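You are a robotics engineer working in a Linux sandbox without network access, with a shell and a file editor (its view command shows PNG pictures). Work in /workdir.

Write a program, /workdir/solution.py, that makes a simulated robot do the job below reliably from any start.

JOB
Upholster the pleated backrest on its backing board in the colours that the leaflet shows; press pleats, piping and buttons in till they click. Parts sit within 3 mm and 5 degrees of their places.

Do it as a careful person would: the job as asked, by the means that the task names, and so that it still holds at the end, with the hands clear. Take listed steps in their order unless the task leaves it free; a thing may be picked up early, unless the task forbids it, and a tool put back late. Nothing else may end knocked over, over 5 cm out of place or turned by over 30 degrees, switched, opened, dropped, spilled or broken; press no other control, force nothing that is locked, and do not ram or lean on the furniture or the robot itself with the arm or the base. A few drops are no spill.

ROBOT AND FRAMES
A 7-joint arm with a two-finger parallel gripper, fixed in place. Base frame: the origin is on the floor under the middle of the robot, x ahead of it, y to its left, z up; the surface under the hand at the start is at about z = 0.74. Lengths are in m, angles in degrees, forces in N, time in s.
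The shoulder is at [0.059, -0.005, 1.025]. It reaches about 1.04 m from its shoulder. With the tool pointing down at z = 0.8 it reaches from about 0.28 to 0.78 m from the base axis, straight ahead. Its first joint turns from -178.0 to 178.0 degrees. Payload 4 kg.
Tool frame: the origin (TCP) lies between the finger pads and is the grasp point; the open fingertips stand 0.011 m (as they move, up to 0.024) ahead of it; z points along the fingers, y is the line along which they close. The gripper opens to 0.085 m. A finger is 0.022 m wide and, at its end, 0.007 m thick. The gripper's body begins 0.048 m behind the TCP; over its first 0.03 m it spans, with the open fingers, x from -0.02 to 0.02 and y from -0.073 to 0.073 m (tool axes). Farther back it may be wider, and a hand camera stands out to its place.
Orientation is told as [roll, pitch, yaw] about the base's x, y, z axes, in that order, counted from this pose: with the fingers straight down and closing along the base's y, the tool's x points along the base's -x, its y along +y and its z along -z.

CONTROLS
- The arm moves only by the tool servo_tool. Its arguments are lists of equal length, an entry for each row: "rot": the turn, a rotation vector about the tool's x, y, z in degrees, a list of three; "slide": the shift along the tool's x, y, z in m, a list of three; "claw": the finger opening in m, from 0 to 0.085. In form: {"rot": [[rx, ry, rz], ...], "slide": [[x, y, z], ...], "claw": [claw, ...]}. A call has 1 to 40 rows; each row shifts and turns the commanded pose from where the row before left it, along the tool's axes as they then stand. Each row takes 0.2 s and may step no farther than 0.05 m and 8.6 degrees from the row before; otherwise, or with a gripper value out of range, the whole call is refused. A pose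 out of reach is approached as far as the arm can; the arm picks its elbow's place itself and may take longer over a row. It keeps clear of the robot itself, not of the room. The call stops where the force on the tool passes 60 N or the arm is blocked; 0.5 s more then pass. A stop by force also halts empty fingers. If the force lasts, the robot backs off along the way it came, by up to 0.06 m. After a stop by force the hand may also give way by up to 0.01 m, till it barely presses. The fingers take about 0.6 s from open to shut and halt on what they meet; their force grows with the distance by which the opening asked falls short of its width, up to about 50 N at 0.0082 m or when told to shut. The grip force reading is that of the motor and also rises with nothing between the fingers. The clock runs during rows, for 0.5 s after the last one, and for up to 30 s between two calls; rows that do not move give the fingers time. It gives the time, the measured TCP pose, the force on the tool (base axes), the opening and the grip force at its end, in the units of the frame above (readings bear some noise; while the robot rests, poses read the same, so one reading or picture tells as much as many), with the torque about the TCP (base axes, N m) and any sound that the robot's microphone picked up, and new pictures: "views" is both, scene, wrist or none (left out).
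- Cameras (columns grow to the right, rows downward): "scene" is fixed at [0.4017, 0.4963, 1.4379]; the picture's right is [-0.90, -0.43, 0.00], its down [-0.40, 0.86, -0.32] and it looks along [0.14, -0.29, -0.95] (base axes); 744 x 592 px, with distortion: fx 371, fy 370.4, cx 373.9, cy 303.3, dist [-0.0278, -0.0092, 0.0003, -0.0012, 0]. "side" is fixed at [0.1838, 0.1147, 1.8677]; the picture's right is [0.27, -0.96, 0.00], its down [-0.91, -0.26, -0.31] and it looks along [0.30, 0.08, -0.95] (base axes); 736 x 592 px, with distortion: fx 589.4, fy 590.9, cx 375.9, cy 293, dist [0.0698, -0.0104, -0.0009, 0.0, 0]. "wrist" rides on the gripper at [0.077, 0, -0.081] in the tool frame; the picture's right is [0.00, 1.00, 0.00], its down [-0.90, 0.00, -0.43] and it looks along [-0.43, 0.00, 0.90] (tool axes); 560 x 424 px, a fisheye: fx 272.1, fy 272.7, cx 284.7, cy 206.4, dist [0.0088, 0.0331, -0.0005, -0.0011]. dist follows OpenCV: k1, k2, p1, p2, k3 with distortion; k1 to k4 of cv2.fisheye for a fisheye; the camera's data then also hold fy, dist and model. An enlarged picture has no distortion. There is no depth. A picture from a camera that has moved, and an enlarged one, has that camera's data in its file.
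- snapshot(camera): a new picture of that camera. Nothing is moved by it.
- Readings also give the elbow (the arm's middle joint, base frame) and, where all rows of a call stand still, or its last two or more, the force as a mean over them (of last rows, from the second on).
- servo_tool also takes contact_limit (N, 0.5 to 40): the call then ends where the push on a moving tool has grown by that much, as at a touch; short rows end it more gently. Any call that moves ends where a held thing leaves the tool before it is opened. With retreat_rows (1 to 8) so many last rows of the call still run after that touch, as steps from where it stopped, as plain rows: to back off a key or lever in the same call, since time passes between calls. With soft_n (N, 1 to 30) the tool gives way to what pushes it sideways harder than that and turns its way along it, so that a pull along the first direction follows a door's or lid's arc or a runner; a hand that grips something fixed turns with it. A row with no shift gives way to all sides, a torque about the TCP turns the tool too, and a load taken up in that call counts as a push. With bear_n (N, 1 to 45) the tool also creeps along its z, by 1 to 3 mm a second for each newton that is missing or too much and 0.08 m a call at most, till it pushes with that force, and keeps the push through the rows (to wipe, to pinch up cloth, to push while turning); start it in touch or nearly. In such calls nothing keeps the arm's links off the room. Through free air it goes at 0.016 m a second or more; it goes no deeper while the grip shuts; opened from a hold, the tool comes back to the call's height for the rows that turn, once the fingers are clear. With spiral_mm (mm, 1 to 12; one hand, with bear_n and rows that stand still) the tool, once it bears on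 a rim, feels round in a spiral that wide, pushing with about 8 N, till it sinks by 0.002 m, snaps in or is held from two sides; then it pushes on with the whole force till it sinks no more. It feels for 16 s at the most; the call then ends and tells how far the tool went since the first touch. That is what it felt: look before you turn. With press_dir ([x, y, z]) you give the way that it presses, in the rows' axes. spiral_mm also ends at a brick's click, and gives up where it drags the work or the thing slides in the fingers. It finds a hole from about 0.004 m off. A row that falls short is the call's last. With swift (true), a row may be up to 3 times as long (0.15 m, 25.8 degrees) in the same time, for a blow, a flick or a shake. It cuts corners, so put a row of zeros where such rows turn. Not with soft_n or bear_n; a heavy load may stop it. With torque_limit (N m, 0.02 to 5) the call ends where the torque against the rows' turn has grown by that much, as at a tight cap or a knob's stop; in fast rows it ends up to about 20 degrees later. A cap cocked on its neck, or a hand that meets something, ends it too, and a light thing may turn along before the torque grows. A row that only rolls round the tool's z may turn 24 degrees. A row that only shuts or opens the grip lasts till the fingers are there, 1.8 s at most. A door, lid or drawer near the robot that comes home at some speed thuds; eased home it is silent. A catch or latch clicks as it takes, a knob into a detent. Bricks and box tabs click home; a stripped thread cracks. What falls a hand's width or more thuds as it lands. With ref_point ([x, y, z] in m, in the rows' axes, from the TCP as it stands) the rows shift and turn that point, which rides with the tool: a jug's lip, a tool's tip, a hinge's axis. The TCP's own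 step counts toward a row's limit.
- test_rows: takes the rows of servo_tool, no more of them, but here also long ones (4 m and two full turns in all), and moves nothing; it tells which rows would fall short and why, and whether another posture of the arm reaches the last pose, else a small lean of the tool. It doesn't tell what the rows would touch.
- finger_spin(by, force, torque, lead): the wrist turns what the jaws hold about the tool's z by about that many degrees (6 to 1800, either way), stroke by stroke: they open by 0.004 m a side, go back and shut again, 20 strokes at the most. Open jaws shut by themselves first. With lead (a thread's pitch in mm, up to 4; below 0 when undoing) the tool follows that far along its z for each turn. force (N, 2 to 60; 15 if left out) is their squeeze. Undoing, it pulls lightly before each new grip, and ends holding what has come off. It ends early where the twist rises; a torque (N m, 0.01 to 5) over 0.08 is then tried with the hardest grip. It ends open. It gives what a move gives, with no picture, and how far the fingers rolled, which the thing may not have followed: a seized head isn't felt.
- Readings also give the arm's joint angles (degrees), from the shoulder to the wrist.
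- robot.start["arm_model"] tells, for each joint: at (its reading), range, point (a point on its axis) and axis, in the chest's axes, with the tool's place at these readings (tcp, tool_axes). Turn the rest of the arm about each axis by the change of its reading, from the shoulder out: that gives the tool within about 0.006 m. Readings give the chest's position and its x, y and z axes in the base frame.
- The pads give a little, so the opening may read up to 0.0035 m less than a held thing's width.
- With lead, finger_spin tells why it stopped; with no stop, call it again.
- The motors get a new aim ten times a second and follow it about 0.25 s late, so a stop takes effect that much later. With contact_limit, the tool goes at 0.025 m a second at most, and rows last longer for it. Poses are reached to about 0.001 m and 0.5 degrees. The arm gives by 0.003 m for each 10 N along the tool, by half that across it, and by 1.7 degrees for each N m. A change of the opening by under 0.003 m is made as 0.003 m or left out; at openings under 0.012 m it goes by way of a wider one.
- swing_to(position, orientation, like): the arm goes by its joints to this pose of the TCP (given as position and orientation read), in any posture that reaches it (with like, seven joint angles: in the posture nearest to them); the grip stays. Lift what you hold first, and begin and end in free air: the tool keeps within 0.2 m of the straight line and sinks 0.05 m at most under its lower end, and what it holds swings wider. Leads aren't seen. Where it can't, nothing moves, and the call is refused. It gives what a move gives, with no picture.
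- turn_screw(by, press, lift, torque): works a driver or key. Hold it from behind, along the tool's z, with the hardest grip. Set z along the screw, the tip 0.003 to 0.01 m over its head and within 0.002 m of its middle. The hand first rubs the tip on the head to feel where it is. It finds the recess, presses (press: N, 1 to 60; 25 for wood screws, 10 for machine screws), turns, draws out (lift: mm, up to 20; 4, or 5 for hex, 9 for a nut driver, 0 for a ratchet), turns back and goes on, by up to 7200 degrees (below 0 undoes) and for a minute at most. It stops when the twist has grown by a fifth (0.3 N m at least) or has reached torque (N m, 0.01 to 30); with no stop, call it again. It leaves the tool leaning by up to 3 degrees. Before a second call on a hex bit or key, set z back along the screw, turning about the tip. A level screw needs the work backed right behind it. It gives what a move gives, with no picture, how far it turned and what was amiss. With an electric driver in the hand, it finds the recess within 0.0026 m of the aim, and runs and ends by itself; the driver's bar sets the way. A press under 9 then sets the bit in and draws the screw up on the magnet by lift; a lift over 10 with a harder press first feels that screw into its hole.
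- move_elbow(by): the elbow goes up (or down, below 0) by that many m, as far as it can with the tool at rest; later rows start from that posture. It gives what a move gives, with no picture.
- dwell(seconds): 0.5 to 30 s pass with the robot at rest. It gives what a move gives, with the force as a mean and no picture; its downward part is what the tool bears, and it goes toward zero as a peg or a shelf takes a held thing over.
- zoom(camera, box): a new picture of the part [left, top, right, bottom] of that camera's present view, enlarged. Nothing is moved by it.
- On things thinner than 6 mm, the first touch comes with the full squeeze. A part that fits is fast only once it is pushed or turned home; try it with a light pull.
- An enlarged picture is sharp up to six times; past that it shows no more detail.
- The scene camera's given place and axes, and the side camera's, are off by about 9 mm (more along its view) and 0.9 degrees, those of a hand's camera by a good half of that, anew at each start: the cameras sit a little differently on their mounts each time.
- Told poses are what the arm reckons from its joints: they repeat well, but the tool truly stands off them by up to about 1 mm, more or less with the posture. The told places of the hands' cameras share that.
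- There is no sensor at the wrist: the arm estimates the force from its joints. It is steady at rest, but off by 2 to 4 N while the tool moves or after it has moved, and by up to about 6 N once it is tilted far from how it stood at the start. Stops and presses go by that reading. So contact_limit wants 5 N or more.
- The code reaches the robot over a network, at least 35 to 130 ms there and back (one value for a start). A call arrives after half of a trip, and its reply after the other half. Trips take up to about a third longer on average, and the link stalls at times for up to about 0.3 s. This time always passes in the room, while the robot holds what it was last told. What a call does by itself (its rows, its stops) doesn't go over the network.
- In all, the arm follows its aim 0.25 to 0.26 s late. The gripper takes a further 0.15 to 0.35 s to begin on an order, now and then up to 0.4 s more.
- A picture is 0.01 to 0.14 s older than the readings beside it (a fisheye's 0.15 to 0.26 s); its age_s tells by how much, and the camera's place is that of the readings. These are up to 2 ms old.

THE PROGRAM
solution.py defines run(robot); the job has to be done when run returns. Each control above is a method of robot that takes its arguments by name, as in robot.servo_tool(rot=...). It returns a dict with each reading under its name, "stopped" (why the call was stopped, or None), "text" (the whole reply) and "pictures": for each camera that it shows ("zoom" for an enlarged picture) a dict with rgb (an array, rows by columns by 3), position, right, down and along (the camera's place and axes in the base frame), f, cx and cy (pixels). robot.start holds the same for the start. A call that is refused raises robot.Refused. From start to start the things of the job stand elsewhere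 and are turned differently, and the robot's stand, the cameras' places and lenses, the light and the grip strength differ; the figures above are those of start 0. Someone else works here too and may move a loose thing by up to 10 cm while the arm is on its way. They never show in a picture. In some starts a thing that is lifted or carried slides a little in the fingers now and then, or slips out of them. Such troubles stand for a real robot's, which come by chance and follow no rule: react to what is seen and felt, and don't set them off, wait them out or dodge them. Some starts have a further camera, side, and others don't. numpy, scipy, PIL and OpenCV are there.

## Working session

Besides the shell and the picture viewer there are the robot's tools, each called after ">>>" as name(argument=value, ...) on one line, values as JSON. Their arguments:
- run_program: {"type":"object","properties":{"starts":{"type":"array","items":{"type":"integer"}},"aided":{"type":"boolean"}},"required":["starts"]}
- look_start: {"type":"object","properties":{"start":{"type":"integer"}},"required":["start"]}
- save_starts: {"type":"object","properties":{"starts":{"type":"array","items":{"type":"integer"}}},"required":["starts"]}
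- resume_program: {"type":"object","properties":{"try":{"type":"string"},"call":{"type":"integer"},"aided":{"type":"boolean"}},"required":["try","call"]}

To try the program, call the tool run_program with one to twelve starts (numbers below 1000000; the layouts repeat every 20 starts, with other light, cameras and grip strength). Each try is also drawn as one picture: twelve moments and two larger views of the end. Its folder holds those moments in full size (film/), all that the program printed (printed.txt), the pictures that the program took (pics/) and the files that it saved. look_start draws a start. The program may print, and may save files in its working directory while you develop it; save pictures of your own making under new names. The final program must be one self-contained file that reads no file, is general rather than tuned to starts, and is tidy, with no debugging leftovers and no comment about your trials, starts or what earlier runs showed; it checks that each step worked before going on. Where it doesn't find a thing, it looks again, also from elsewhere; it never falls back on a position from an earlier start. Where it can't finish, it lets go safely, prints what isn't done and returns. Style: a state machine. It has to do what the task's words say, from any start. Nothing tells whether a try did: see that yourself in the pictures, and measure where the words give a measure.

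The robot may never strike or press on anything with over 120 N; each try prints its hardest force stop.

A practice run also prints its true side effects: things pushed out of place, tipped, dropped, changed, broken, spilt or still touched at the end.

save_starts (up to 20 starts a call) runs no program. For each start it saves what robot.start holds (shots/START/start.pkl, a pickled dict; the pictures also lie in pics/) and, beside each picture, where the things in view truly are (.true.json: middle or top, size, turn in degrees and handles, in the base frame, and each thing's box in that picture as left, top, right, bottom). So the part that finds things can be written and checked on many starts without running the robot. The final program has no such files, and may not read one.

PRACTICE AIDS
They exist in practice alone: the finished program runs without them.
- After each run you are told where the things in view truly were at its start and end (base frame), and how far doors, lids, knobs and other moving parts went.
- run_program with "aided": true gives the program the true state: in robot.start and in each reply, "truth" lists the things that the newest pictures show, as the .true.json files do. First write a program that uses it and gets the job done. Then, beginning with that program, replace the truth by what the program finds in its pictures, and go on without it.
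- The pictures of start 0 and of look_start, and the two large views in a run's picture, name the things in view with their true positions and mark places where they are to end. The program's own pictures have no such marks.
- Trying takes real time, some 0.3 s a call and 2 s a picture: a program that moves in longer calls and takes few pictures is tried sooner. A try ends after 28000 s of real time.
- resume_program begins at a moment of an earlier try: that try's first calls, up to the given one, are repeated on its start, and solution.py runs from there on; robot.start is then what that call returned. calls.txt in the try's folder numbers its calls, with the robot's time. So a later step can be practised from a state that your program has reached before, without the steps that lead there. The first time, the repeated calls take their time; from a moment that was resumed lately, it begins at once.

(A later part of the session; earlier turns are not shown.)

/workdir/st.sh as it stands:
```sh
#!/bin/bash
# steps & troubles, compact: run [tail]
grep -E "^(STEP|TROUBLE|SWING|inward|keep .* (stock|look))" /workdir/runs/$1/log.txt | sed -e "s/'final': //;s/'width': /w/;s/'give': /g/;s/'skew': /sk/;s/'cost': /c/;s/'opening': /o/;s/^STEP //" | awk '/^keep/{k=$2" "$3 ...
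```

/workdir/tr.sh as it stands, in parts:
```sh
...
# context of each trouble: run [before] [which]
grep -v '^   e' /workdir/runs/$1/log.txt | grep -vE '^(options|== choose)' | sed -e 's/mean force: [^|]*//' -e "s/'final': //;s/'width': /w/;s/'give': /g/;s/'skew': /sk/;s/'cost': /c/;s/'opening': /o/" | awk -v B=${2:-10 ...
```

>>> run_program(starts=[140,147,154,158,159,142,153,151])

```text
start 140: the program ran to its end; ended at 1586 s after 695 calls; force stops 0; side effects: none; picture: runs/037_start140/film.png
truly, at the start (base frame, m): vinyl bolster middle [0.716, -0.005, 0.76], turned -44.0 degrees; vinyl bolster middle [0.788, -0.038, 0.76], turned -45.0 degrees; vinyl pleat middle [0.325, 0.224, 0.758], turned -143.0 degrees; vinyl pleat middle [0.406, 0.471, 0.758], turned -45.0 degrees; vinyl pleat middle [0.206, 0.375, 0.758], turned -49.0 degrees; vinyl pleat middle [0.428, 0.362, 0.758], turned -46.0 degrees; vinyl pleat middle [0.282, 0.347, 0.758], turned -45.0 degrees; tufting button middle [0.456, 0.334, 0.747], turned 148.0 degrees; tufting button middle [0.206, 0.47, 0.747], turned 173.0 degrees; tufting button middle [0.271, 0.578, 0.744], turned -156.0 degrees; tufting button middle [0.243, 0.51, 0.747], turned 124.0 degrees; tufting button middle [0.375, 0.635, 0.748], turned 152.0 degrees; tufting button middle [0.426, 0.558, 0.747], turned -24.0 degrees; piping strip middle [0.861, -0.251, 0.746], turned 127.0 degrees; piping strip middle [0.829, -0.065, 0.749], turned 135.0 degrees; piping strip middle [0.809, -0.181, 0.762], turned -45.0 degrees
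truly, at the end (base frame, m): vinyl bolster middle [0.646, 0.264, 0.772], turned -135.0 degrees; vinyl bolster middle [0.625, -0.031, 0.767], turned 74.0 degrees; vinyl pleat middle [0.664, 0.107, 0.77], turned 135.0 degrees; vinyl pleat middle [0.532, 0.238, 0.77], turned -45.0 degrees; vinyl pleat middle [0.576, 0.194, 0.77], turned -45.0 degrees; vinyl pleat middle [0.62, 0.151, 0.77], turned -45.0 degrees; vinyl pleat middle [0.489, 0.282, 0.77], turned -45.0 degrees; tufting button middle [0.463, 0.328, 0.748], turned 154.0 degrees; tufting button middle [0.206, 0.47, 0.747], turned 173.0 degrees; tufting button middle [0.271, 0.578, 0.744], turned -156.0 degrees; tufting button middle [0.243, 0.51, 0.747], turned 124.0 degrees; tufting button middle [0.375, 0.635, 0.748], turned 152.0 degrees; tufting button middle [0.426, 0.558, 0.747], turned -24.0 degrees; piping strip middle [0.642, 0.129, 0.769], turned 135.0 degrees; piping strip middle [0.554, 0.216, 0.769], turned -45.0 degrees; piping strip middle [0.511, 0.26, 0.769], turned -45.0 degrees
The leaflet shows: white, teal, blue, teal, white
Setback: the pleat slipped out of the fingers
Setback: the hand was stopped on its way: stopped in row 19: the held thing left the tool; the commanded pose is now the measured one
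Setback: the fingers did not close on the strip
Setback: no red strip is in sight
Setback: the hand was stopped on its way: stopped in row 34: the held thing left the tool; the commanded pose is now the measured one
Setback: a bolster is no longer where it was
Setback: the fingers met something on their way to a bolster
Setback: a bolster is no longer where it was
Setback: a bolster is no longer where it was
Setback: a bolster is no longer where it was
Setback: a bolster is no longer where it was
Setback: a bolster is no longer where it was
Not done: white bolster, blue button, blue button, blue button, blue button, blue button, blue button

start 147: the program ran to its end; ended at 1157 s after 619 calls; force stops 0; side effects: none; picture: runs/037_start147/film.png
truly, at the start (base frame, m): vinyl bolster middle [0.468, -0.253, 0.76], turned -88.0 degrees; vinyl bolster middle [0.492, -0.348, 0.76], turned -91.0 degrees; vinyl pleat middle [0.322, 0.083, 0.758], turned -15.0 degrees; vinyl pleat middle [0.587, 0.287, 0.758], turned -85.0 degrees; vinyl pleat middle [0.362, 0.393, 0.758], turned -95.0 degrees; vinyl pleat middle [0.57, 0.216, 0.758], turned -90.0 degrees; vinyl pleat middle [0.403, 0.319, 0.758], turned -88.0 degrees; tufting button middle [0.294, 0.309, 0.747], turned 164.0 degrees; tufting button middle [0.666, 0.424, 0.748], turned -33.0 degrees; tufting button middle [0.528, 0.151, 0.754], turned 61.0 degrees; tufting button middle [0.519, 0.451, 0.747], turned 178.0 degrees; tufting button middle [0.362, 0.219, 0.747], turned 146.0 degrees; tufting button middle [0.543, 0.334, 0.748], turned -15.0 degrees; piping strip middle [0.346, -0.535, 0.746], turned -116.0 degrees; piping strip middle [0.566, -0.406, 0.762], turned -90.0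 degrees; piping strip middle [0.394, -0.45, 0.762], turned -90.0 degrees
truly, at the end (base frame, m): vinyl bolster middle [0.397, -0.02, 0.772], turned 180.0 degrees; vinyl bolster middle [0.593, -0.02, 0.772], turned -180.0 degrees; vinyl pleat middle [0.495, -0.144, 0.77], turned -90.0 degrees; vinyl pleat middle [0.495, -0.082, 0.77], turned -90.0 degrees; vinyl pleat middle [0.495, -0.02, 0.77], turned -90.0 degrees; vinyl pleat middle [0.495, 0.042, 0.77], turned -90.0 degrees; vinyl pleat middle [0.495, 0.104, 0.77], turned -90.0 degrees; tufting button middle [0.593, -0.12, 0.774], turned -135.0 degrees; tufting button middle [0.397, -0.02, 0.774], turned -111.0 degrees; tufting button middle [0.593, 0.08, 0.774], turned -165.0 degrees; tufting button middle [0.397, 0.08, 0.774], turned -96.0 degrees; tufting button middle [0.593, -0.02, 0.774], turned -106.0 degrees; tufting button middle [0.397, -0.12, 0.774], turned -76.0 degrees; piping strip middle [0.495, -0.051, 0.769], turned -90.0 degrees; piping strip middle [0.495, 0.073, 0.769], turned -90.0 degrees; piping strip middle [0.495, 0.011, 0.769], turned -90.0 degrees
The leaflet shows: white, teal, blue, teal, white
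The backrest is done.

start 154: the program ran to its end; ended at 1030 s after 537 calls; force stops 0; side effects: none; picture: runs/037_start154/film.png
truly, at the start (base frame, m): vinyl bolster middle [0.645, 0.086, 0.76], turned -50.0 degrees; vinyl bolster middle [0.692, -0.003, 0.76], turned -44.0 degrees; vinyl pleat middle [0.284, 0.348, 0.758], turned -33.0 degrees; vinyl pleat middle [0.337, 0.522, 0.758], turned -48.0 degrees; vinyl pleat middle [0.159, 0.477, 0.758], turned -58.0 degrees; vinyl pleat middle [0.392, 0.485, 0.758], turned -45.0 degrees; vinyl pleat middle [0.213, 0.409, 0.758], turned -47.0 degrees; tufting button middle [0.206, 0.636, 0.747], turned 138.0 degrees; tufting button middle [0.42, 0.408, 0.755], turned 94.0 degrees; tufting button middle [0.472, 0.485, 0.747], turned -50.0 degrees; tufting button middle [0.25, 0.564, 0.772], turned -45.0 degrees; tufting button middle [0.467, 0.587, 0.747], turned 64.0 degrees; tufting button middle [0.298, 0.751, 0.743], turned 130.0 degrees; piping strip middle [0.707, -0.079, 0.762], turned -45.0 degrees; piping strip middle [0.884, -0.08, 0.746], turned -56.0 degrees; piping strip middle [0.754, -0.184, 0.746], turned -41.0 degrees
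truly, at the end (base frame, m): vinyl bolster middle [0.436, 0.196, 0.772], turned -135.0 degrees; vinyl bolster middle [0.574, 0.335, 0.772], turned -135.0 degrees; vinyl pleat middle [0.593, 0.177, 0.77], turned -45.0 degrees; vinyl pleat middle [0.549, 0.221, 0.77], turned -45.0 degrees; vinyl pleat middle [0.506, 0.265, 0.77], turned -45.0 degrees; vinyl pleat middle [0.462, 0.309, 0.77], turned -45.0 degrees; vinyl pleat middle [0.418, 0.353, 0.77], turned -45.0 degrees; tufting button middle [0.507, 0.125, 0.774], turned -92.0 degrees; tufting button middle [0.646, 0.264, 0.774], turned 1.0 degrees; tufting button middle [0.436, 0.196, 0.774], turned -90.0 degrees; tufting button middle [0.504, 0.405, 0.774], turned -36.0 degrees; tufting button middle [0.575, 0.334, 0.774], turned -62.0 degrees; tufting button middle [0.366, 0.267, 0.774], turned -40.0 degrees; piping strip middle [0.44, 0.331, 0.769], turned -45.0 degrees; piping strip middle [0.528, 0.243, 0.769], turned -45.0 degrees; piping strip middle [0.484, 0.287, 0.769], turned -45.0 degrees
The leaflet shows: white, teal, blue, teal, white
The backrest is done.

start 158: the program ran to its end; ended at 1289 s after 609 calls; force stops 0; side effects: none; picture: runs/037_start158/film.png
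truly, at the start (base frame, m): vinyl bolster middle [0.581, 0.167, 0.76], turned -47.0 degrees; vinyl bolster middle [0.649, 0.119, 0.76], turned -49.0 degrees; vinyl pleat middle [0.196, 0.441, 0.758], turned -42.0 degrees; vinyl pleat middle [0.25, 0.616, 0.758], turned -45.0 degrees; vinyl pleat middle [0.061, 0.529, 0.758], turned -55.0 degrees; vinyl pleat middle [0.31, 0.554, 0.758], turned -47.0 degrees; vinyl pleat middle [0.121, 0.46, 0.758], turned -48.0 degrees; tufting button middle [0.398, 0.666, 0.747], turned 147.0 degrees; tufting button middle [0.327, 0.488, 0.747], turned 149.0 degrees; tufting button middle [0.14, 0.603, 0.748], turned -49.0 degrees; tufting button middle [0.198, 0.347, 0.748], turned 86.0 degrees; tufting button middle [0.253, 0.737, 0.748], turned -76.0 degrees; tufting button middle [0.152, 0.707, 0.747], turned 103.0 degrees; piping strip middle [0.636, -0.008, 0.762], turned -45.0 degrees; piping strip middle [0.76, -0.077, 0.746], turned 143.0 degrees; piping strip middle [0.863, 0.066, 0.746], turned 127.0 degrees
truly, at the end (base frame, m): vinyl bolster middle [0.505, 0.405, 0.772], turned -135.0 degrees; vinyl bolster middle [0.366, 0.267, 0.772], turned 45.0 degrees; vinyl pleat middle [0.523, 0.248, 0.77], turned -45.0 degrees; vinyl pleat middle [0.479, 0.292, 0.77], turned -45.0 degrees; vinyl pleat middle [0.435, 0.336, 0.77], turned -45.0 degrees; vinyl pleat middle [0.391, 0.38, 0.77], turned -45.0 degrees; vinyl pleat middle [0.347, 0.424, 0.77], turned -45.0 degrees; tufting button middle [0.575, 0.335, 0.774], turned 120.0 degrees; tufting button middle [0.504, 0.405, 0.774], turned 34.0 degrees; tufting button middle [0.366, 0.267, 0.774], turned 79.0 degrees; tufting button middle [0.433, 0.476, 0.774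], turned 174.0 degrees; tufting button middle [0.436, 0.196, 0.774], turned 62.0 degrees; tufting button middle [0.295, 0.337, 0.774], turned -20.0 degrees; piping strip middle [0.369, 0.402, 0.769], turned -45.0 degrees; piping strip middle [0.457, 0.314, 0.769], turned 135.0 degrees; piping strip middle [0.501, 0.27, 0.769], turned 135.0 degrees
The leaflet shows: white, teal, blue, teal, white
Setback: the fingers met something beside a strip
Setback: the button slipped out of the fingers
The backrest is done.

start 159: the program ran to its end; ended at 1078 s after 570 calls; force stops 0; side effects: none; picture: runs/037_start159/film.png
truly, at the start (base frame, m): vinyl bolster middle [0.156, -0.498, 0.76], turned -138.0 degrees; vinyl bolster middle [0.091, -0.564, 0.76], turned -137.0 degrees; vinyl pleat middle [0.423, -0.114, 0.758], turned -134.0 degrees; vinyl pleat middle [0.596, -0.19, 0.758], turned -134.0 degrees; vinyl pleat middle [0.534, 0.009, 0.758], turned -139.0 degrees; vinyl pleat middle [0.537, -0.225, 0.758], turned -136.0 degrees; vinyl pleat middle [0.491, -0.059, 0.758], turned -131.0 degrees; tufting button middle [0.711, -0.07, 0.747], turned 47.0 degrees; tufting button middle [0.786, -0.162, 0.747], turned -51.0 degrees; tufting button middle [0.81, -0.188, 0.747], turned 76.0 degrees; tufting button middle [0.423, -0.215, 0.754], turned -6.0 degrees; tufting button middle [0.64, -0.32, 0.748], turned -119.0 degrees; tufting button middle [0.629, -0.145, 0.748], turned 108.0 degrees; piping strip middle [-0.008, -0.566, 0.762], turned -135.0 degrees; piping strip middle [0.22, -0.716, 0.746], turned 136.0 degrees; piping strip middle [0.027, -0.765, 0.746], turned -97.0 degrees
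truly, at the end (base frame, m): vinyl bolster middle [0.406, -0.433, 0.772], turned 135.0 degrees; vinyl bolster middle [0.266, -0.295, 0.772], turned 135.0 degrees; vinyl pleat middle [0.248, -0.452, 0.77], turned -135.0 degrees; vinyl pleat middle [0.292, -0.408, 0.77], turned -135.0 degrees; vinyl pleat middle [0.336, -0.364, 0.77], turned -135.0 degrees; vinyl pleat middle [0.38, -0.32, 0.77], turned -135.0 degrees; vinyl pleat middle [0.424, -0.276, 0.77], turned -135.0 degrees; tufting button middle [0.196, -0.366, 0.774], turned -7.0 degrees; tufting button middle [0.267, -0.295, 0.774], turned -176.0 degrees; tufting button middle [0.337, -0.224, 0.774], turned 30.0 degrees; tufting button middle [0.476, -0.363, 0.774], turned 95.0 degrees; tufting button middle [0.405, -0.433, 0.774], turned -151.0 degrees; tufting button middle [0.334, -0.504, 0.774], turned -174.0 degrees; piping strip middle [0.402, -0.298, 0.769], turned -135.0 degrees; piping strip middle [0.358, -0.342, 0.769], turned 45.0 degrees; piping strip middle [0.27, -0.43, 0.769], turned 45.0 degrees
The leaflet shows: white, teal, blue, teal, white
Setback: the fingers met something on their way to a button
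The backrest is done.

start 142: the program ran to its end; ended at 1238 s after 604 calls; force stops 0; side effects: none; picture: runs/037_start142/film.png
truly, at the start (base frame, m): vinyl bolster middle [0.651, 0.088, 0.76], turned -43.0 degrees; vinyl bolster middle [0.739, 0.065, 0.76], turned -46.0 degrees; vinyl pleat middle [0.267, 0.371, 0.758], turned -45.0 degrees; vinyl pleat middle [0.332, 0.535, 0.758], turned -53.0 degrees; vinyl pleat middle [0.112, 0.52, 0.758], turned 138.0 degrees; vinyl pleat middle [0.392, 0.485, 0.758], turned -45.0 degrees; vinyl pleat middle [0.211, 0.418, 0.758], turned -45.0 degrees; tufting button middle [0.111, 0.398, 0.747], turned -59.0 degrees; tufting button middle [0.231, 0.25, 0.747], turned -75.0 degrees; tufting button middle [0.461, 0.555, 0.747], turned -50.0 degrees; tufting button middle [0.299, 0.296, 0.754], turned 127.0 degrees; tufting button middle [0.471, 0.473, 0.748], turned 110.0 degrees; tufting button middle [0.16, 0.47, 0.748], turned 13.0 degrees; piping strip middle [0.768, -0.228, 0.746], turned -116.0 degrees; piping strip middle [0.875, -0.069, 0.746], turned 160.0 degrees; piping strip middle [0.738, -0.11, 0.762], turned -45.0 degrees
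truly, at the end (base frame, m): vinyl bolster middle [0.575, 0.334, 0.772], turned -135.0 degrees; vinyl bolster middle [0.436, 0.196, 0.772], turned -135.0 degrees; vinyl pleat middle [0.593, 0.178, 0.77], turned -45.0 degrees; vinyl pleat middle [0.549, 0.221, 0.77], turned -45.0 degrees; vinyl pleat middle [0.506, 0.265, 0.77], turned 135.0 degrees; vinyl pleat middle [0.462, 0.309, 0.77], turned -45.0 degrees; vinyl pleat middle [0.418, 0.353, 0.77], turned -45.0 degrees; tufting button middle [0.366, 0.267, 0.774], turned -72.0 degrees; tufting button middle [0.436, 0.196, 0.774], turned -92.0 degrees; tufting button middle [0.507, 0.125, 0.774], turned -61.0 degrees; tufting button middle [0.575, 0.335, 0.774], turned -59.0 degrees; tufting button middle [0.504, 0.405, 0.774], turned 125.0 degrees; tufting button middle [0.646, 0.264, 0.774], turned -88.0 degrees; piping strip middle [0.484, 0.287, 0.769], turned 135.0 degrees; piping strip middle [0.571, 0.2, 0.769], turned 135.0 degrees; piping strip middle [0.44, 0.331, 0.769], turned -45.0 degrees
The leaflet shows: white, teal, blue, teal, white
Setback: the fingers did not close on the strip
The backrest is done.

start 153: the program ran to its end; ended at 1193 s after 583 calls; force stops 0; side effects: none; picture: runs/037_start153/film.png
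truly, at the start (base frame, m): vinyl bolster middle [0.137, -0.495, 0.76], turned -130.0 degrees; vinyl bolster middle [0.097, -0.572, 0.76], turned -137.0 degrees; vinyl pleat middle [0.329, -0.13, 0.758], turned 123.0 degrees; vinyl pleat middle [0.609, -0.181, 0.758], turned -132.0 degrees; vinyl pleat middle [0.545, -0.013, 0.758], turned -135.0 degrees; vinyl pleat middle [0.556, -0.25, 0.758], turned -135.0 degrees; vinyl pleat middle [0.46, -0.029, 0.758], turned 54.0 degrees; tufting button middle [0.466, -0.193, 0.747], turned 69.0 degrees; tufting button middle [0.445, -0.138, 0.747], turned 123.0 degrees; tufting button middle [0.749, -0.175, 0.747], turned -93.0 degrees; tufting button middle [0.546, 0.071, 0.747], turned 12.0 degrees; tufting button middle [0.659, -0.316, 0.748], turned 169.0 degrees; tufting button middle [0.632, -0.003, 0.747], turned 49.0 degrees; piping strip middle [-0.008, -0.566, 0.762], turned -135.0 degrees; piping strip middle [0.113, -0.687, 0.762], turned -135.0 degrees; piping strip middle [0.035, -0.803, 0.746], turned -102.0 degrees
truly, at the end (base frame, m): vinyl bolster middle [0.267, -0.295, 0.772], turned 135.0 degrees; vinyl bolster middle [0.405, -0.433, 0.772], turned -45.0 degrees; vinyl pleat middle [0.248, -0.452, 0.77], turned 45.0 degrees; vinyl pleat middle [0.38, -0.32, 0.77], turned -135.0 degrees; vinyl pleat middle [0.336, -0.364, 0.77], turned -135.0 degrees; vinyl pleat middle [0.292, -0.408, 0.77], turned -135.0 degrees; vinyl pleat middle [0.424, -0.276, 0.77], turned 45.0 degrees; tufting button middle [0.476, -0.363, 0.774], turned 39.0 degrees; tufting button middle [0.405, -0.433, 0.774], turned 71.0 degrees; tufting button middle [0.196, -0.366, 0.774], turned -119.0 degrees; tufting button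 middle [0.337, -0.224, 0.774], turned -128.0 degrees; tufting button middle [0.267, -0.295, 0.774], turned 83.0 degrees; tufting button middle [0.334, -0.504, 0.774], turned 37.0 degrees; piping strip middle [0.402, -0.298, 0.769], turned -135.0 degrees; piping strip middle [0.358, -0.342, 0.769], turned -135.0 degrees; piping strip middle [0.27, -0.43, 0.769], turned 45.0 degrees
The leaflet shows: white, teal, blue, teal, white
Setback: the pleat slipped out of the fingers
Setback: the hand cannot get at a pleat
Setback: the hand cannot get at a pleat
Setback: the strip slipped out of the fingers
The backrest is done.

start 151: the program ran to its end; ended at 1347 s after 629 calls; force stops 0; side effects: none; picture: runs/037_start151/film.png
truly, at the start (base frame, m): vinyl bolster middle [0.7, 0.0, 0.76], turned -51.0 degrees; vinyl bolster middle [0.788, -0.038, 0.76], turned -45.0 degrees; vinyl pleat middle [0.318, 0.291, 0.758], turned -51.0 degrees; vinyl pleat middle [0.39, 0.465, 0.758], turned -49.0 degrees; vinyl pleat middle [0.226, 0.404, 0.758], turned -45.0 degrees; vinyl pleat middle [0.446, 0.401, 0.758], turned -37.0 degrees; vinyl pleat middle [0.258, 0.337, 0.758], turned 133.0 degrees; tufting button middle [0.226, 0.489, 0.747], turned -72.0 degrees; tufting button middle [0.248, 0.535, 0.747], turned 156.0 degrees; tufting button middle [0.371, 0.661, 0.746], turned 65.0 degrees; tufting button middle [0.362, 0.137, 0.748], turned -148.0 degrees; tufting button middle [0.161, 0.406, 0.748], turned 44.0 degrees; tufting button middle [0.423, 0.575, 0.748], turned 124.0 degrees; piping strip middle [0.961, -0.128, 0.746], turned 100.0 degrees; piping strip middle [0.899, -0.028, 0.762], turned -45.0 degrees; piping strip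 middle [0.826, -0.265, 0.746], turned 103.0 degrees
truly, at the end (base frame, m): vinyl bolster middle [0.646, 0.263, 0.772], turned 45.0 degrees; vinyl bolster middle [0.507, 0.125, 0.772], turned 45.0 degrees; vinyl pleat middle [0.664, 0.107, 0.77], turned -45.0 degrees; vinyl pleat middle [0.62, 0.151, 0.77], turned -45.0 degrees; vinyl pleat middle [0.576, 0.194, 0.77], turned -45.0 degrees; vinyl pleat middle [0.532, 0.238, 0.77], turned -45.0 degrees; vinyl pleat middle [0.489, 0.282, 0.77], turned 135.0 degrees; tufting button middle [0.436, 0.196, 0.774], turned 145.0 degrees; tufting button middle [0.507, 0.125, 0.774], turned 58.0 degrees; tufting button middle [0.716, 0.193, 0.774], turned 118.0 degrees; tufting button middle [0.575, 0.334, 0.774], turned 120.0 degrees; tufting button middle [0.646, 0.264, 0.774], turned 60.0 degrees; tufting button middle [0.578, 0.054, 0.774], turned -149.0 degrees; piping strip middle [0.642, 0.129, 0.769], turned 135.0 degrees; piping strip middle [0.554, 0.216, 0.769], turned 135.0 degrees; piping strip middle [0.598, 0.173, 0.769], turned 135.0 degrees
The leaflet shows: white, teal, blue, teal, white
Setback: the pleat slipped out of the fingers
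The backrest is done.
```

```bash
cd /workdir && ./st.sh 037_start140 40; grep -E "^(refit|stock)" runs/037_start140/log.txt | tail -16 | cut -c1-330; cat t25.py t24.py t35.py
```

```text
31 stock 441.2
11 park strip [0.864, -0.051, 0.757] {w0.033, g0.0035, False, sk-15, c2.3467, o0.056} [0.322, 0.401, -0.858] @32 look 478.4
TROUBLE the fingers did not close on the strip
33 stock 514.3
11 push strip [0.829, -0.064, 0.749] {} [0.5, -0.01, -0.866] @34 look 554.4
11 push strip [0.752, -0.14, 0.749] {} [0.257, -0.032, -0.966] @35 look 588.2
11 place strip [0.733, -0.161, 0.749] {w0.033, g0.0035, True, sk0, c0.0172, o0.047} [0.0, 0.0, -1.0] @36 look 621.5
inward 3 [0.015, 0.01, 0.0]
10 push strip [1.0, -0.1, 0.7] {} [0.84, -0.118, -0.53] @40 look 681.8
10 park strip [1.002, -0.055, 0.746] {w0.0328, g0.0035, False, sk-15, c4.6421, o0.0408} [0.65, 0.279, -0.707] @41 look 721.4
10 place strip [0.369, 0.403, 0.746] {w0.0328, g0.0035, True, sk0, c0.3209, o0.0468} [0.0, 0.0, -1.0] @43 look 753.9
TROUBLE no red strip is in sight
47 stock 840.0
9 place strip [0.897, -0.077, 0.755] {w0.033, g0.0035, True, sk0, c1.1382, o0.047} [0.42, 0.296, -0.858] @48 look 877.9
8 place bolster [0.716, -0.004, 0.76] {w0.05, g0.005, True, sk0, c0.0, o0.064} [0.0, 0.0, -1.0] @52 look 944.8
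7 place bolster [0.787, -0.038, 0.76] {w0.05, g0.005, True, sk0, c0.31, o0.064} [0.0, 0.0, -1.0] @56 look 990.8
TROUBLE the hand was stopped on its way: stopped in row 34: the held thing left the tool; the commanded pose is now the measured one
58 stock 1038.6
7 park bolster [0.436, 0.049, 0.76] {w0.042, g0.003, np.False_, sk0, c0.0, o0.056} [0.0, 0.0, -1.0] @59 look 1065.2
inward 3 [0.015, 0.015, 0.0]
TROUBLE a bolster is no longer where it was @61 look 1096.0
62 stock 1121.8
7 park bolster [0.618, -0.066, 0.765] {w0.0398, g0.0035, np.False_, sk0, c0.1346, o0.0538} [0.0, 0.0, -1.0] @63 look 1160.7
inward 2 [0.005, 0.01, 0.0]
7 park bolster [0.617, -0.064, 0.766] {w0.0395, g0.0035, np.False_, sk0, c0.2937, o0.0535} [0.139, 0.382, -0.914] @65 look 1214.0
TROUBLE the fingers met something on their way to a bolster
66 stock 1262.1
TROUBLE a bolster is no longer where it was @67 look 1297.4
68 stock 1323.7
7 park bolster [0.625, -0.029, 0.753] {w0.04, g0.0035, np.False_, sk0, c0.3231, o0.054} [0.0, 0.0, -1.0] @69 look 1347.9
7 park bolster [0.632, -0.032, 0.75] {w0.0399, g0.0035, np.False_, sk0, c0.3677, o0.0539} [-0.049, -0.13, -0.99] @70 look 1353.1
7 park bolster [0.607, -0.038, 0.759] {w0.0419, g0.003, np.False_, sk0, c0.065, o0.0559} [-0.039, -0.134, -0.99] @72 look 1379.9
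TROUBLE a bolster is no longer where it was @73 look 1386.5
74 stock 1411.9
7 park bolster [0.623, -0.04, 0.76] {w0.042, g0.003, np.False_, sk0, c0.355, o0.056} [0.0, 0.0, -1.0] @75 look 1456.4
TROUBLE a bolster is no longer where it was @76 look 1466.3
77 stock 1491.6
TROUBLE a bolster is no longer where it was @78 look 1522.7
79 stock 1550.6
TROUBLE a bolster is no longer where it was @80 look 1579.2
refit bolster [-1.1, -5.6, 0.0] up [0.002, 0.995, 0.102] z 0.7652 [[-3.6574, 0.2978], [8.2714, 0.5004]]
refit bolster [2.0, 10.9, 6.2] up [0.003, 0.964, 0.264] z 0.7662 [[26.286, 0.846], [26.3926, 0.848]]
stock [['hw', [76, 411, 13], 0.98], ['rw', [-15, -408, -9], 1.0], ['bw', [-121, -196, 13], 0.68], ['bb', [-75, 436, -1], 1.0], ['bb', [-33, 451, -1], 1.0], ['bb', [130, 359, 0], 1.0], ['bb', [36, 177, 0], 1.0], ['bb', [175, 433, -1], 1.0], ['bb', [66, 469, -2], 0.96]]
refit bolster [-8.6, -2.5, -5.1] up [0.001, -0.0, 1.0] z 0.76 [[1.2343, 0.3781], [2.9575, 0.4239]]
stock [['hw', [75, 412, 13], 0.96], ['rw', [-15, -408, -9], 1.0], ['bw', [-120, -197, 13], 0.68], ['bb', [-75, 436, -1], 1.0], ['bb', [175, 433, -1], 1.0], ['bb', [-33, 451, 0], 1.0], ['bb', [130, 360, -1], 1.0], ['bb', [36, 177, 0], 1.0], ['bb', [66, 468, -1], 0.97]]
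refit bolster [-0.8, 2.1, -0.0] up [-0.001, 0.995, 0.104] z 0.7652 [[5.4738, 0.4533], [5.2211, 0.4449]]
refit bolster [7.0, -3.3, -2.7] up [-0.015, 0.997, -0.073] z 0.7504 [[16.0592, 0.653], [20.2973, 0.6827]]
refit bolster [-0.639, 0.199, 0.0] up [0.0, -0.0, 1.0] z 0.76 [[-12.4563, 0.004], [-12.95, 0.0]]
refit bolster [0.2, -3.5, 6.1] up [0.0, -0.995, 0.104] z 0.7652 [[-3.7461, 0.2793], [-0.6838, 0.3395]]
stock [['hw', [75, 412, 13], 0.98], ['rw', [-15, -408, -9], 1.0], ['bw', [-124, -192, 14], 0.53], ['bb', [175, 433, -1], 1.0], ['bb', [-33, 452, -1], 1.0], ['bb', [-75, 436, -1], 1.0], ['bb', [130, 359, -1], 1.0], ['bb', [36, 177, 0], 1.0], ['bb', [66, 469, -2], 0.97]]
refit bolster [-0.1, 1.2, -6.3] up [-0.0, -0.0, 1.0] z 0.76 [[0.8502, 0.3689], [6.6641, 0.5087]]
refit bolster [2.6, 11.7, 0.4] up [0.0, -0.0, 1.0] z 0.76 [[2.7426, 0.4262], [3.9928, 0.4498]]
stock [['hw', [76, 412, 13], 0.98], ['rw', [-15, -408, -9], 1.0], ['bw', [-123, -192, 8], 0.45], ['bb', [-33, 451, 0], 1.0], ['bb', [175, 433, -1], 1.0], ['bb', [130, 359, 0], 1.0], ['bb', [36, 177, -1], 1.0], ['bb', [-75, 436, 0], 0.99], ['bb', [66, 469, -1], 0.96]]
refit bolster [-1.6, -0.2, -0.0] up [0.0, -0.0, 1.0] z 0.76 [[4.4, 0.4722], [4.7, 0.4737]]
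stock [['hw', [76, 412, 13], 0.96], ['rw', [-15, -408, -9], 1.0], ['bw', [-123, -191, 10], 0.45], ['bb', [-33, 451, 0], 1.0], ['bb', [36, 177, 0], 1.0], ['bb', [130, 360, 0], 1.0], ['bb', [175, 433, -1], 1.0], ['bb', [-75, 436, 0], 1.0], ['bb', [66, 468, -1], 0.95]]
refit bolster [-1.4, -0.2, -1.6] up [0.0, -0.0, 1.0] z 0.76 [[4.4, 0.4722], [3.8, 0.4688]]
# montage of kept views: run:k:j ...
import dev,pickle,glob,sys
globals().update(dev.env('j')); from montage import montage
ims=[]
for a in sys.argv[2:]:
    run,k,j=a.split(':'); d=pickle.load(open(glob.glob(f'runs/{run}/k{int(k):03d}_*.pkl')[0],'rb')); v=dev.revive(globals(),d['views'][int(j)])
    t=Thing(*d['part'][:3])
    if d['held'] is not None: t=t.at(d['tool']@d['held'])
    im=dev.draw(globals(),v,[t])
    if v.fisheye:
        c=np.clip(v.project(t.centre).astype(int),110,np.array(im.shape[1::-1])-110); im=cv2.resize(im[c[1]-110:c[1]+110,c[0]-110:c[0]+110],(560,560),interpolation=cv2.INTER_CUBIC)
    cv2.putText(im,a[-9:],(5,25),0,.8,(0,0,255),2); ims.append(im)
montage(ims,int(sys.argv[1]),'v/w.png',.6)
# way_inward on kept states: run k...
import dev,pickle,glob,sys,time
globals().update(dev.env('k')); from montage import montage
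def state(run,k):
    d=pickle.load(open(glob.glob(f'runs/{run}/k{k:03d}_*.pkl')[0],'rb')); b=Bench(d['frame']); b.table=d['table']; b.ground=np.kron(d['ground'],np.ones((5,5),np.float32))
    for kk,c,f,s in d['things']: (b.stands if c=='wood' else b.loose).append(Thing(kk,c,f))
    b.placed=[Thing(*t[:3]) for t in d['placed']]
    return d,b
if __name__=='__main__':
  ims=[]
  for run,k in (('025_start24',1),('025_start23',1),('025_start22',1),('025_start21',1)):
    d,b=state(run,2); arm=dev.arm_of(globals(),int(run[9:])); marks=[]
    b.loose=[t for t in b.loose if t.kind=='button']
    for t in list(b.loose):
        p=plan_taking(b.relief(t),arm,t)
        if not p: print('no plan'); continue
        b.loose.remove(t); gr=p[1]; load=apply(inverse(gr.tool)@t.frame,t.points); t0=time.time()
        W=way_inward(b,raised(gr.tool,.008),gr.width,load,.09); b.loose.append(t)
        print(run,round(p[0],1),b.edge_room(apply(t.frame,t.points)).min().round(3),len(W),W and b.edge_room(apply(W[-1],load)).min().round(3),round(time.time()-t0,2))
        if W: marks+=[(np.array([w[:3,3] for w in W]),(255,255,255)),(apply(W[-1],load),(0,0,255))]
    ims.append(dev.relief_pic(globals(),b,marks)[:,100:650])
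  montage(ims,4,'v/w.png',.7)
import dev,pickle,glob,sys
globals().update(dev.env('j')); from montage import montage
run,k=sys.argv[1],int(sys.argv[2]); P=np.array(eval(sys.argv[3]))
d=pickle.load(open(glob.glob(f'runs/{run}/k{k:03d}_*.pkl')[0],'rb')); V=[dev.revive(globals(),v) for v in d['views']]
b=Bench(d['frame']); b.table=d['table']; pts=coarse_plane(b.frame,.74)[b.table]
for v in V: v.classify(d['tint'],pts)
ims=[]
for v in views_of(V,P,3):
    ims.append(dev.draw(globals(),v,[]))
for v in views_of(V,P,3):
    L=v.layers; im=np.zeros(v.rgb.shape)
    for c,col in dict(white=(255,255,255),green=(0,120,0),grey=(0,140,255),wood=(40,80,140),red=(0,0,255),blue=(255,0,0),teal=(200,200,0)).items():
        if c in L: im=np.maximum(im,L[c][...,None]*col)
    ims.append(np.uint8(im))
print(list(L)); montage(ims,3,'v/w.png',.9)
```

View /workdir/runs/037_start140/film.png

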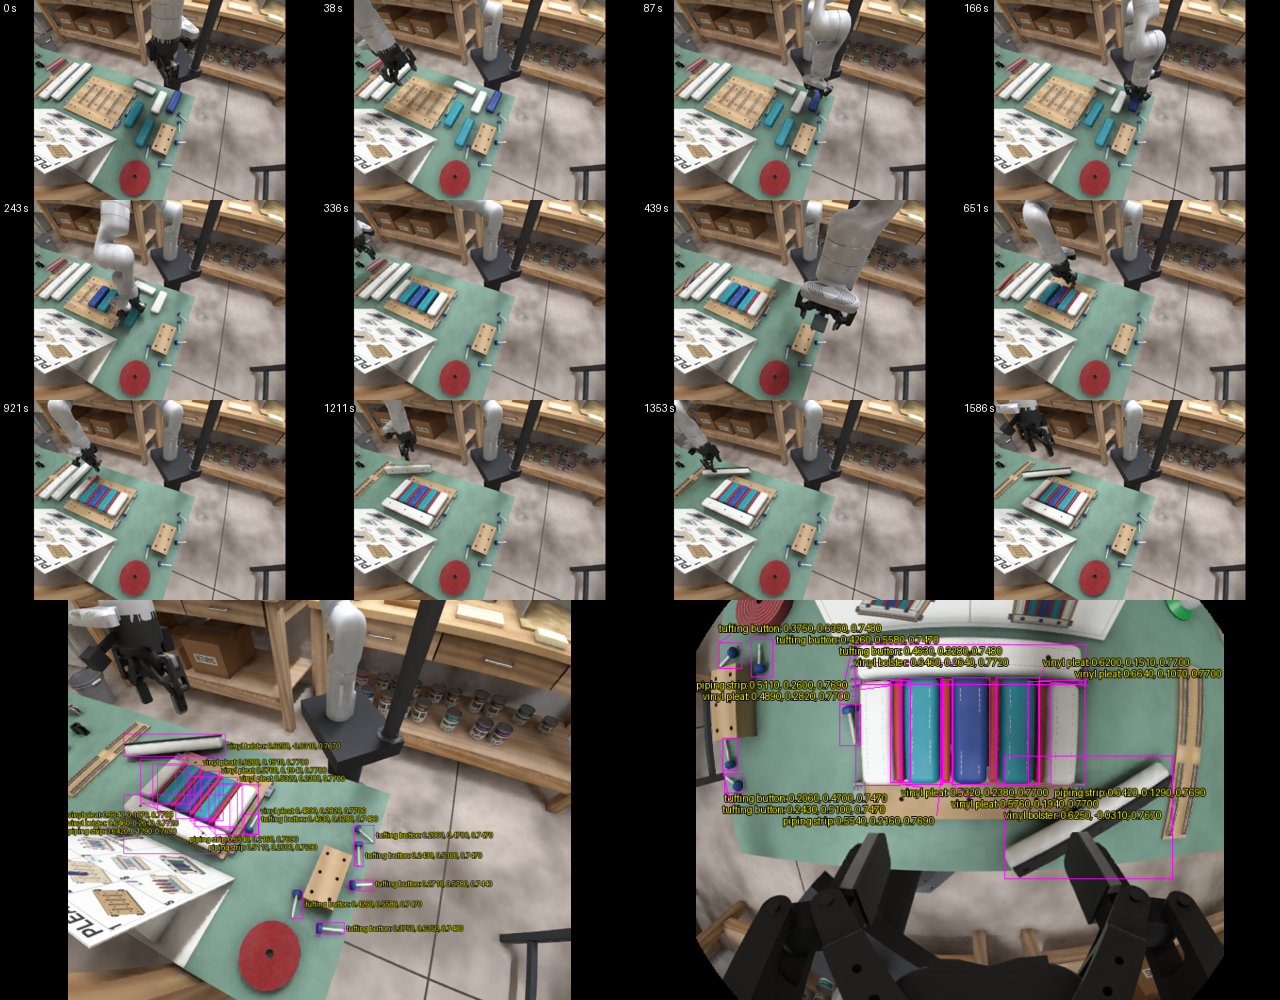

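```bash
cd /workdir && export OMP_NUM_THREADS=1; grep -v '^   e' runs/037_start140/log.txt | awk '/keep 56 /,/keep 66 /' | grep -v "^options" | sed -e 's/mean force: [^|]*//' | cut -c1-210 | grep -v "elbow" | awk '/== survey/{s=1} /^stock/{s=0} !s' | head -120
```

```text
keep 56 look 990.8
refit bolster [-0.689, -0.016, -0.066] up [-0.001, 0.001, 1.0] z 0.76 [[25.3245, 0.9993], [24.05, 1.0]]
== choose
STEP 7 place bolster [0.787, -0.038, 0.76] {'width': 0.05, 'give': 0.005, 'final': True, 'skew': 0, 'cost': 0.31, 'opening': 0.064} [0.0, 0.0, -1.0]
== grip
   > t997.7 [0.7656, -0.0602, 0.8104] [-0.2, 0.0, 45.0] F[0.7, -0.9, 0.2] gap 0.0644 q[-2, 70, 16, 28, -15, 82, -126] 
   > t999.3 [0.7653, -0.0597, 0.7878] [-0.1, 0.0, 45.0] F[0.0, 0.4, 0.9] gap 0.0644 q[-1, 71, 16, 30, -16, 79, -126] 
   > t1001.4 [0.7654, -0.0598, 0.7883] [-0.1, 0.0, 45.0] F[-0.1, 0.0, 0.6] gap 0.0499 q[-1, 71, 16, 30, -16, 79, -126] 
   > t1002.5 [0.7657, -0.0601, 0.796] [-0.2, 0.0, 45.0] F[0.2, 0.4, -0.4] gap 0.0499 q[-1, 71, 16, 29, -15, 80, -126] 
   > t1004.3 [0.7655, -0.0602, 0.8431] [-0.1, 0.1, 45.0] F[-0.1, 0.2, -2.9] gap 0.0499 q[-2, 69, 16, 25, -15, 87, -126] 
keep 57 hand 1004.3
in hand bolster [[[-0.003, 0.096, -0.101], [0.2, 0.2, 0.1], [9.1, 0.5]], [[-0.2, 0.1, 1.5], [0.2, 1.2, 0.0], [9.8, 0.5]]]
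holes [[0.747, 0.553, -0.005]]
== carry
   > t1013.3 [0.4886, 0.1445, 0.8488] [0.0, -0.2, -48.4] F[-0.3, 0.0, 0.0] gap 0.0 q[-10, 42, -46, 101, 37, 54, 80] stopped in row 34: the held thing left the tool; the commanded pose is now the measured one
TROUBLE the hand was stopped on its way: stopped in row 34: the held thing left the tool; the commanded pose is now the measured one
== recover
   > t1014.5 [0.4886, 0.1445, 0.8487] [0.0, -0.2, -48.5] F[-0.5, -0.1, -0.3] gap 0.008 q[-10, 42, -46, 101, 37, 54, 80] 
   > t1015.3 [0.4881, 0.1447, 0.8602] [0.1, -0.2, -48.5] F[-0.2, 1.3, -1.3] gap 0.008 q[-11, 41, -47, 100, 36, 55, 81] 
stock [['hw', [75, 412, 13], 0.97], ['rw', [-15, -408, -9], 1.0], ['bw', [-202, -3, 8], 0.82], ['bb', [175, 433, -1], 1.0], ['bb', [-33, 451, -1], 1.0], ['bb', [36, 177, 0], 1.0], ['bb', [130, 359, -1], 1.0], [
keep 58 stock 1038.6
== choose
STEP 7 park bolster [0.436, 0.05, 0.76] {'width': 0.042, 'give': 0.003, 'final': np.False_, 'skew': 0, 'cost': 0.0, 'opening': 0.056} [0.0, 0.0, -1.0]
== look
   > t1063.3 [0.3987, 0.0983, 0.862] [1.2, 14.4, 129.4] F[0.8, 0.2, 0.4] gap 0.0849 q[53, 23, 32, 124, 4, 34, -77] 
   > t1065.2 [0.4358, 0.0496, 0.8552] [-0.3, -0.2, 129.1] F[-0.3, 0.1, 0.9] gap 0.0849 q[22, 25, 19, 116, -13, 41, -45] 
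keep 59 look 1065.2
refit bolster [0.189, -1.003, -0.041] up [-0.0, -0.001, -1.0] z 0.76 [[39.0579, 0.9244], [44.4889, 0.9278]]
== choose
STEP 7 park bolster [0.436, 0.049, 0.76] {'width': 0.042, 'give': 0.003, 'final': np.False_, 'skew': 0, 'cost': 0.0, 'opening': 0.056} [0.0, 0.0, -1.0]
== grip
   > t1067.5 [0.4356, 0.0487, 0.8111] [0.1, 0.1, 129.1] F[0.2, 1.4, 0.4] gap 0.0559 q[20, 31, 17, 118, -16, 33, -43] 
   > t1069.0 [0.4364, 0.0485, 0.7951] [0.1, 0.1, 129.1] F[-1.3, 1.4, 0.3] gap 0.0559 q[19, 33, 16, 119, -17, 30, -42] 
   > t1070.9 [0.4363, 0.0484, 0.7951] [0.2, 0.2, 129.1] F[-1.8, 0.8, 1.4] gap 0.0421 q[19, 33, 16, 119, -17, 30, -42] 
   > t1074.8 [0.4355, 0.0488, 0.8025] [0.1, 0.1, 129.1] F[-0.4, 0.5, -1.2] gap 0.0421 q[19, 32, 16, 119, -16, 32, -42] 
inward 3 [0.015, 0.015, 0.0]
   > t1076.2 [0.4517, 0.0636, 0.8037] [0.1, 0.2, 129.1] F[-1.2, -0.1, -1.6] gap 0.0421 q[21, 33, 17, 115, -16, 34, -44] 
   > t1077.9 [0.4508, 0.0631, 0.8503] [0.1, 0.2, 129.1] F[0.0, -0.3, -2.7] gap 0.0421 q[23, 28, 19, 113, -13, 42, -47] 
keep 60 hand 1077.9
in hand bolster [[[0.002, -0.071, 0.031], [0.3, 0.1, 0.2], [10.3, 0.6]], [[0.021, -0.116, 0.396], [0.7, 0.3, 0.1], [11.0, 0.6]]]
== park
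   > t1083.1 [0.6055, -0.1008, 0.837] [-65.8, 0.2, 158.8] F[-0.5, 1.8, -0.9] gap 0.0421 q[-60, 72, -42, 77, -26, 62, 33] 
   > t1085.1 [0.6056, -0.1007, 0.837] [-65.8, 0.2, 158.8] F[0.1, 1.0, -2.0] gap 0.0421 q[-44, 64, -9, 78, -54, 76, 50] 
   > t1088.1 [0.6057, -0.1009, 0.7812] [-65.8, 0.1, 158.8] F[0.0, 0.8, 0.6] gap 0.0421 q[-44, 71, -10, 75, -54, 74, 54] 
   > t1089.3 [0.6058, -0.1009, 0.7813] [-65.8, 0.2, 158.8] F[-0.2, 0.6, 1.0] gap 0.0488 q[-44, 71, -10, 75, -54, 74, 54] 
   > t1090.5 [0.5912, -0.1394, 0.7991] [-65.8, 0.2, 158.7] F[-0.4, 1.8, -0.6] gap 0.0488 q[-48, 70, -8, 72, -52, 79, 52] 
== choose
STEP 7 park bolster [0.617, -0.07, 0.765] {'width': 0.04, 'give': 0.0035, 'final': np.False_, 'skew': 0, 'cost': 0.0156, 'opening': 0.054} [0.05, 0.13, -0.99]
== look
   > t1094.2 [0.5629, -0.0541, 0.8706] [-2.3, 11.7, 158.5] F[0.5, 0.8, 1.1] gap 0.0851 q[11, 31, 24, 103, -20, 37, 2] 
   > t1096.0 [0.6127, -0.081, 0.8415] [-8.0, -0.1, 159.3] F[-1.1, 0.5, -0.4] gap 0.0851 q[-3, 45, 18, 81, -25, 58, 9] 
keep 61 look 1096.0
refit bolster [-5.2, 3.7, -5.2] up [0.0, -0.0, 1.0] z 0.76 [[5.05, 0.4865], [4.1064, 0.4527]]
TROUBLE a bolster is no longer where it was
== recover
   > t1099.0 [0.6128, -0.0811, 0.8603] [-7.9, -0.1, 159.3] F[-0.6, -0.5, -0.1] gap 0.0851 q[-2, 43, 19, 80, -24, 60, 8] 
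stock [['hw', [76, 412, 13], 1.0], ['rw', [-15, -408, -9], 1.0], ['bw', [-150, -211, 13], 0.57], ['bb', [-33, 452, 0], 1.0], ['bb', [175, 433, -1], 1.0], ['bb', [36, 177, 0], 1.0], ['bb', [130, 360, -1], 1.0], 
keep 62 stock 1121.8
== choose
STEP 7 park bolster [0.62, -0.061, 0.765] {'width': 0.04, 'give': 0.0035, 'final': np.False_, 'skew': 0, 'cost': 0.0141, 'opening': 0.054} [-0.05, -0.13, -0.99]
== look
   > t1147.5 [0.6457, -0.0576, 0.8884] [4.9, -3.4, 28.8] F[0.7, 0.2, 0.4] gap 0.0851 q[9, 49, 37, 69, -34, 74, -122] 
   > t1148.9 [0.6456, -0.0577, 0.8889] [4.8, -3.5, 28.8] F[0.5, 0.1, -0.2] gap 0.0851 q[1, 46, 20, 68, -21, 69, -130] 
   > t1158.0 [0.6239, -0.0506, 0.8426] [-8.1, -0.2, -21.2] F[0.8, 2.7, 1.4] gap 0.0851 q[-23, 56, -46, 72, 46, 74, 131] 
   > t1158.8 [0.6238, -0.0506, 0.8424] [-8.1, -0.2, -21.3] F[0.8, 2.6, 1.2] gap 0.0851 q[-23, 56, -46, 72, 46, 74, 131] 
   > t1160.7 [0.6235, -0.0508, 0.8421] [-8.1, -0.1, -21.3] F[0.4, 1.3, 0.7] gap 0.0851 q[-10, 49, -16, 73, 22, 64, 146] 
keep 63 look 1160.7
refit bolster [-1.1, -5.6, 0.0] up [0.002, 0.995, 0.102] z 0.7652 [[-3.6574, 0.2978], [8.2714, 0.5004]]
== choose
STEP 7 park bolster [0.618, -0.066, 0.765] {'width': 0.0398, 'give': 0.0035, 'final': np.False_, 'skew': 0, 'cost': 0.1346, 'opening': 0.0538} [0.0, 0.0, -1.0]
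== grip
   > t1163.2 [0.6179, -0.066, 0.8163] [0.0, 0.0, -20.7] F[-0.5, 1.0, 0.3] gap 0.0545 q[-18, 49, -21, 79, 19, 56, 152] 
   > t1165.4 [0.6179, -0.0665, 0.781] [0.0, 0.0, -20.7] F[-1.2, -0.6, 1.8] gap 0.0545 q[-17, 52, -19, 80, 19, 51, 152] 
   > t1167.3 [0.618, -0.0661, 0.7812] [-0.1, 0.0, -20.7] F[-0.5, 0.7, 2.2] gap 0.0437 q[-17, 52, -19, 80, 19, 51, 152] 
   > t1170.0 [0.6186, -0.0659, 0.7893] [-0.1, 0.0, -20.7] F[-0.3, -0.1, -1.2] gap 0.0437 q[-17, 51, -19, 80, 19, 52, 152] 
inward 2 [0.005, 0.01, 0.0]
   > t1171.1 [0.6234, -0.0559, 0.789] [-0.1, 0.0, -20.7] F[0.7, 1.4, -0.5] gap 0.0437 q[-16, 52, -19, 78, 19, 53, 152] 
   > t1172.8 [0.6229, -0.0566, 0.8369] [-0.1, 0.0, -20.8] F[-0.1, 0.3, -0.9] gap 0.0437 q[-17, 48, -20, 77, 18, 59, 152] 
keep 64 hand 1172.8
in hand bolster [[[-0.042, 0.272, -0.059], [2.4, 0.1, 1.0], [2.0, 0.3]], [[5.8, 0.4, -0.6], [5.4, 0.6, 0.4], [3.0, 0.3]]]
== park
   > t1183.3 [0.571, -0.0457, 0.8675] [-28.3, -7.2, 176.6] F[0.2, -0.7, -1.9] gap 0.0437 q[-16, 47, 8, 77, -32, 76, 30] 
   > t1191.9 [0.6016, -0.0729, 0.8782] [52.9, -18.4, -3.4] F[0.3, 0.6, -1.5] gap 0.0437 q[-20, 56, 27, 81, -69, 91, -104] 
   > t1194.3 [0.6105, -0.0852, 0.8282] [58.7, -0.7, -20.5] F[-0.6, 0.9, -1.9] gap 0.0437 q[-21, 63, 27, 81, -76, 91, -121] 
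   > t1195.7 [0.6104, -0.0853, 0.8284] [58.6, -0.8, -20.5] F[-0.1, -0.1, -2.6] gap 0.0437 q[-28, 61, 14, 81, -68, 83, -124] 
   > t1198.3 [0.6107, -0.0851, 0.7787] [58.7, -0.7, -20.5] F[-1.0, 0.3, 1.0] gap 0.0437 q[-29, 66, 13, 80, -69, 81, -121] 
   > t1199.8 [0.6107, -0.0848, 0.7793] [58.8, -0.7, -20.5] F[0.4, 0.4, 2.9] gap 0.0504 q[-29, 66, 13, 80, -69, 81, -121] 
   > t1201.1 [0.5963, -0.1209, 0.8025] [58.6, -0.7, -20.5] F[-0.1, 1.3, 0.0] gap 0.0499 q[-32, 64, 14, 78, -66, 85, -122] 
== choose
STEP 7 place bolster [0.615, -0.075, 0.76] {'width': 0.05, 'give': 0.005, 'final': True, 'skew': 0, 'cost': 0.4644, 'opening': 0.064} [0.0, 0.0, -1.0]
== look
   > t1211.0 [0.5597, -0.0577, 0.8653] [-2.3, 11.8, 158.9] F[0.8, -0.1, 0.8] gap 0.0849 q[-5, 30, 2, 104, 0, 34, -14] 
   > t1212.1 [0.5607, -0.0583, 0.8654] [-2.3, 11.8, 158.8] F[0.6, 1.6, 0.8] gap 0.0849 q[-5, 30, 2, 104, 0, 34, -14] 
   > t1214.0 [0.586, -0.0635, 0.8472] [0.0, 0.0, 159.0] F[1.2, 1.3, -0.1] gap 0.0849 q[-6, 41, 2, 85, -1, 54, -13] 
keep 65 look 1214.0
refit bolster [2.0, 10.9, 6.2] up [0.003, 0.964, 0.264] z 0.7662 [[26.286, 0.846], [26.3926, 0.848]]
== choose
STEP 7 park bolster [0.617, -0.064, 0.766] {'width': 0.0395, 'give': 0.0035, 'final': np.False_, 'skew': 0, 'cost': 0.2937, 'opening': 0.0535} [0.139, 0.382, -0.914]
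== grip
   > t1220.3 [0.615, -0.0701, 0.8288] [24.1, 0.0, -20.0] F[0.3, 0.8, -0.2] gap 0.0541 q[-3, 49, 32, 85, -54, 66, -145] 
   > t1221.7 [0.6148, -0.07, 0.8287] [24.1, 0.0, -19.9] F[-1.2, -0.1, -0.2] gap 0.0541 q[-10, 47, 18, 84, -44, 60, -151] 
   > t1223.6 [0.6155, -0.0703, 0.8092] [24.1, 0.0, -19.9] F[0.4, -1.4, -0.1] gap 0.0541 q[-10, 49, 18, 85, -45, 58, -149] stopped in row 7: touch'
   > t1225.3 [0.6148, -0.0695, 0.7975] [24.4, -0.1, -19.9] F[0.1, 0.9, 1.1] gap 0.0541 q[-11, 50, 17, 85, -46, 57, -148] stopped in row 5: touch'
TROUBLE the fingers met something on their way to a bolster
== recover
   > t1226.5 [0.6149, -0.0693, 0.7975] [23.9, -0.1, -19.9] F[-0.3, -0.2, -0.6] gap 0.0621 q[-10, 50, 18, 85, -46, 57, -148] 
   > t1227.9 [0.6147, -0.0695, 0.8604] [23.8, -0.1, -19.9] F[-0.4, -0.1, -0.4] gap 0.0621 q[-9, 44, 20, 83, -43, 64, -153] 
stock [['hw', [76, 411, 13], 0.98], ['rw', [-15, -408, -9], 1.0], ['bw', [-121, -196, 13], 0.68], ['bb', [-75, 436, -1], 1.0], ['bb', [-33, 451, -1], 1.0], ['bb', [130, 359, 0], 1.0], ['bb', [36, 177, 0], 1.0],
keep 66 stock 1262.1
```

```bash
cd /workdir && export OMP_NUM_THREADS=1; R=037_start140; python3 t25.py 4 $R:59:0 $R:59:1 $R:60:0 $R:61:0 $R:61:1 $R:63:0 $R:63:1 $R:64:1 $R:65:0 $R:65:1 $R:67:0 $R:67:1
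```

```text
Traceback (most recent call last):
  File "/workdir/t25.py", line 6, in <module>
    run,k,j=a.split(':'); d=pickle.load(open(glob.glob(f'runs/{run}/k{int(k):03d}_*.pkl')[0],'rb')); v=dev.revive(globals(),d['views'][int(j)])
                                                                                                                            ~~~~~~~~~~^^^^^^^^
IndexError: list index out of range
```

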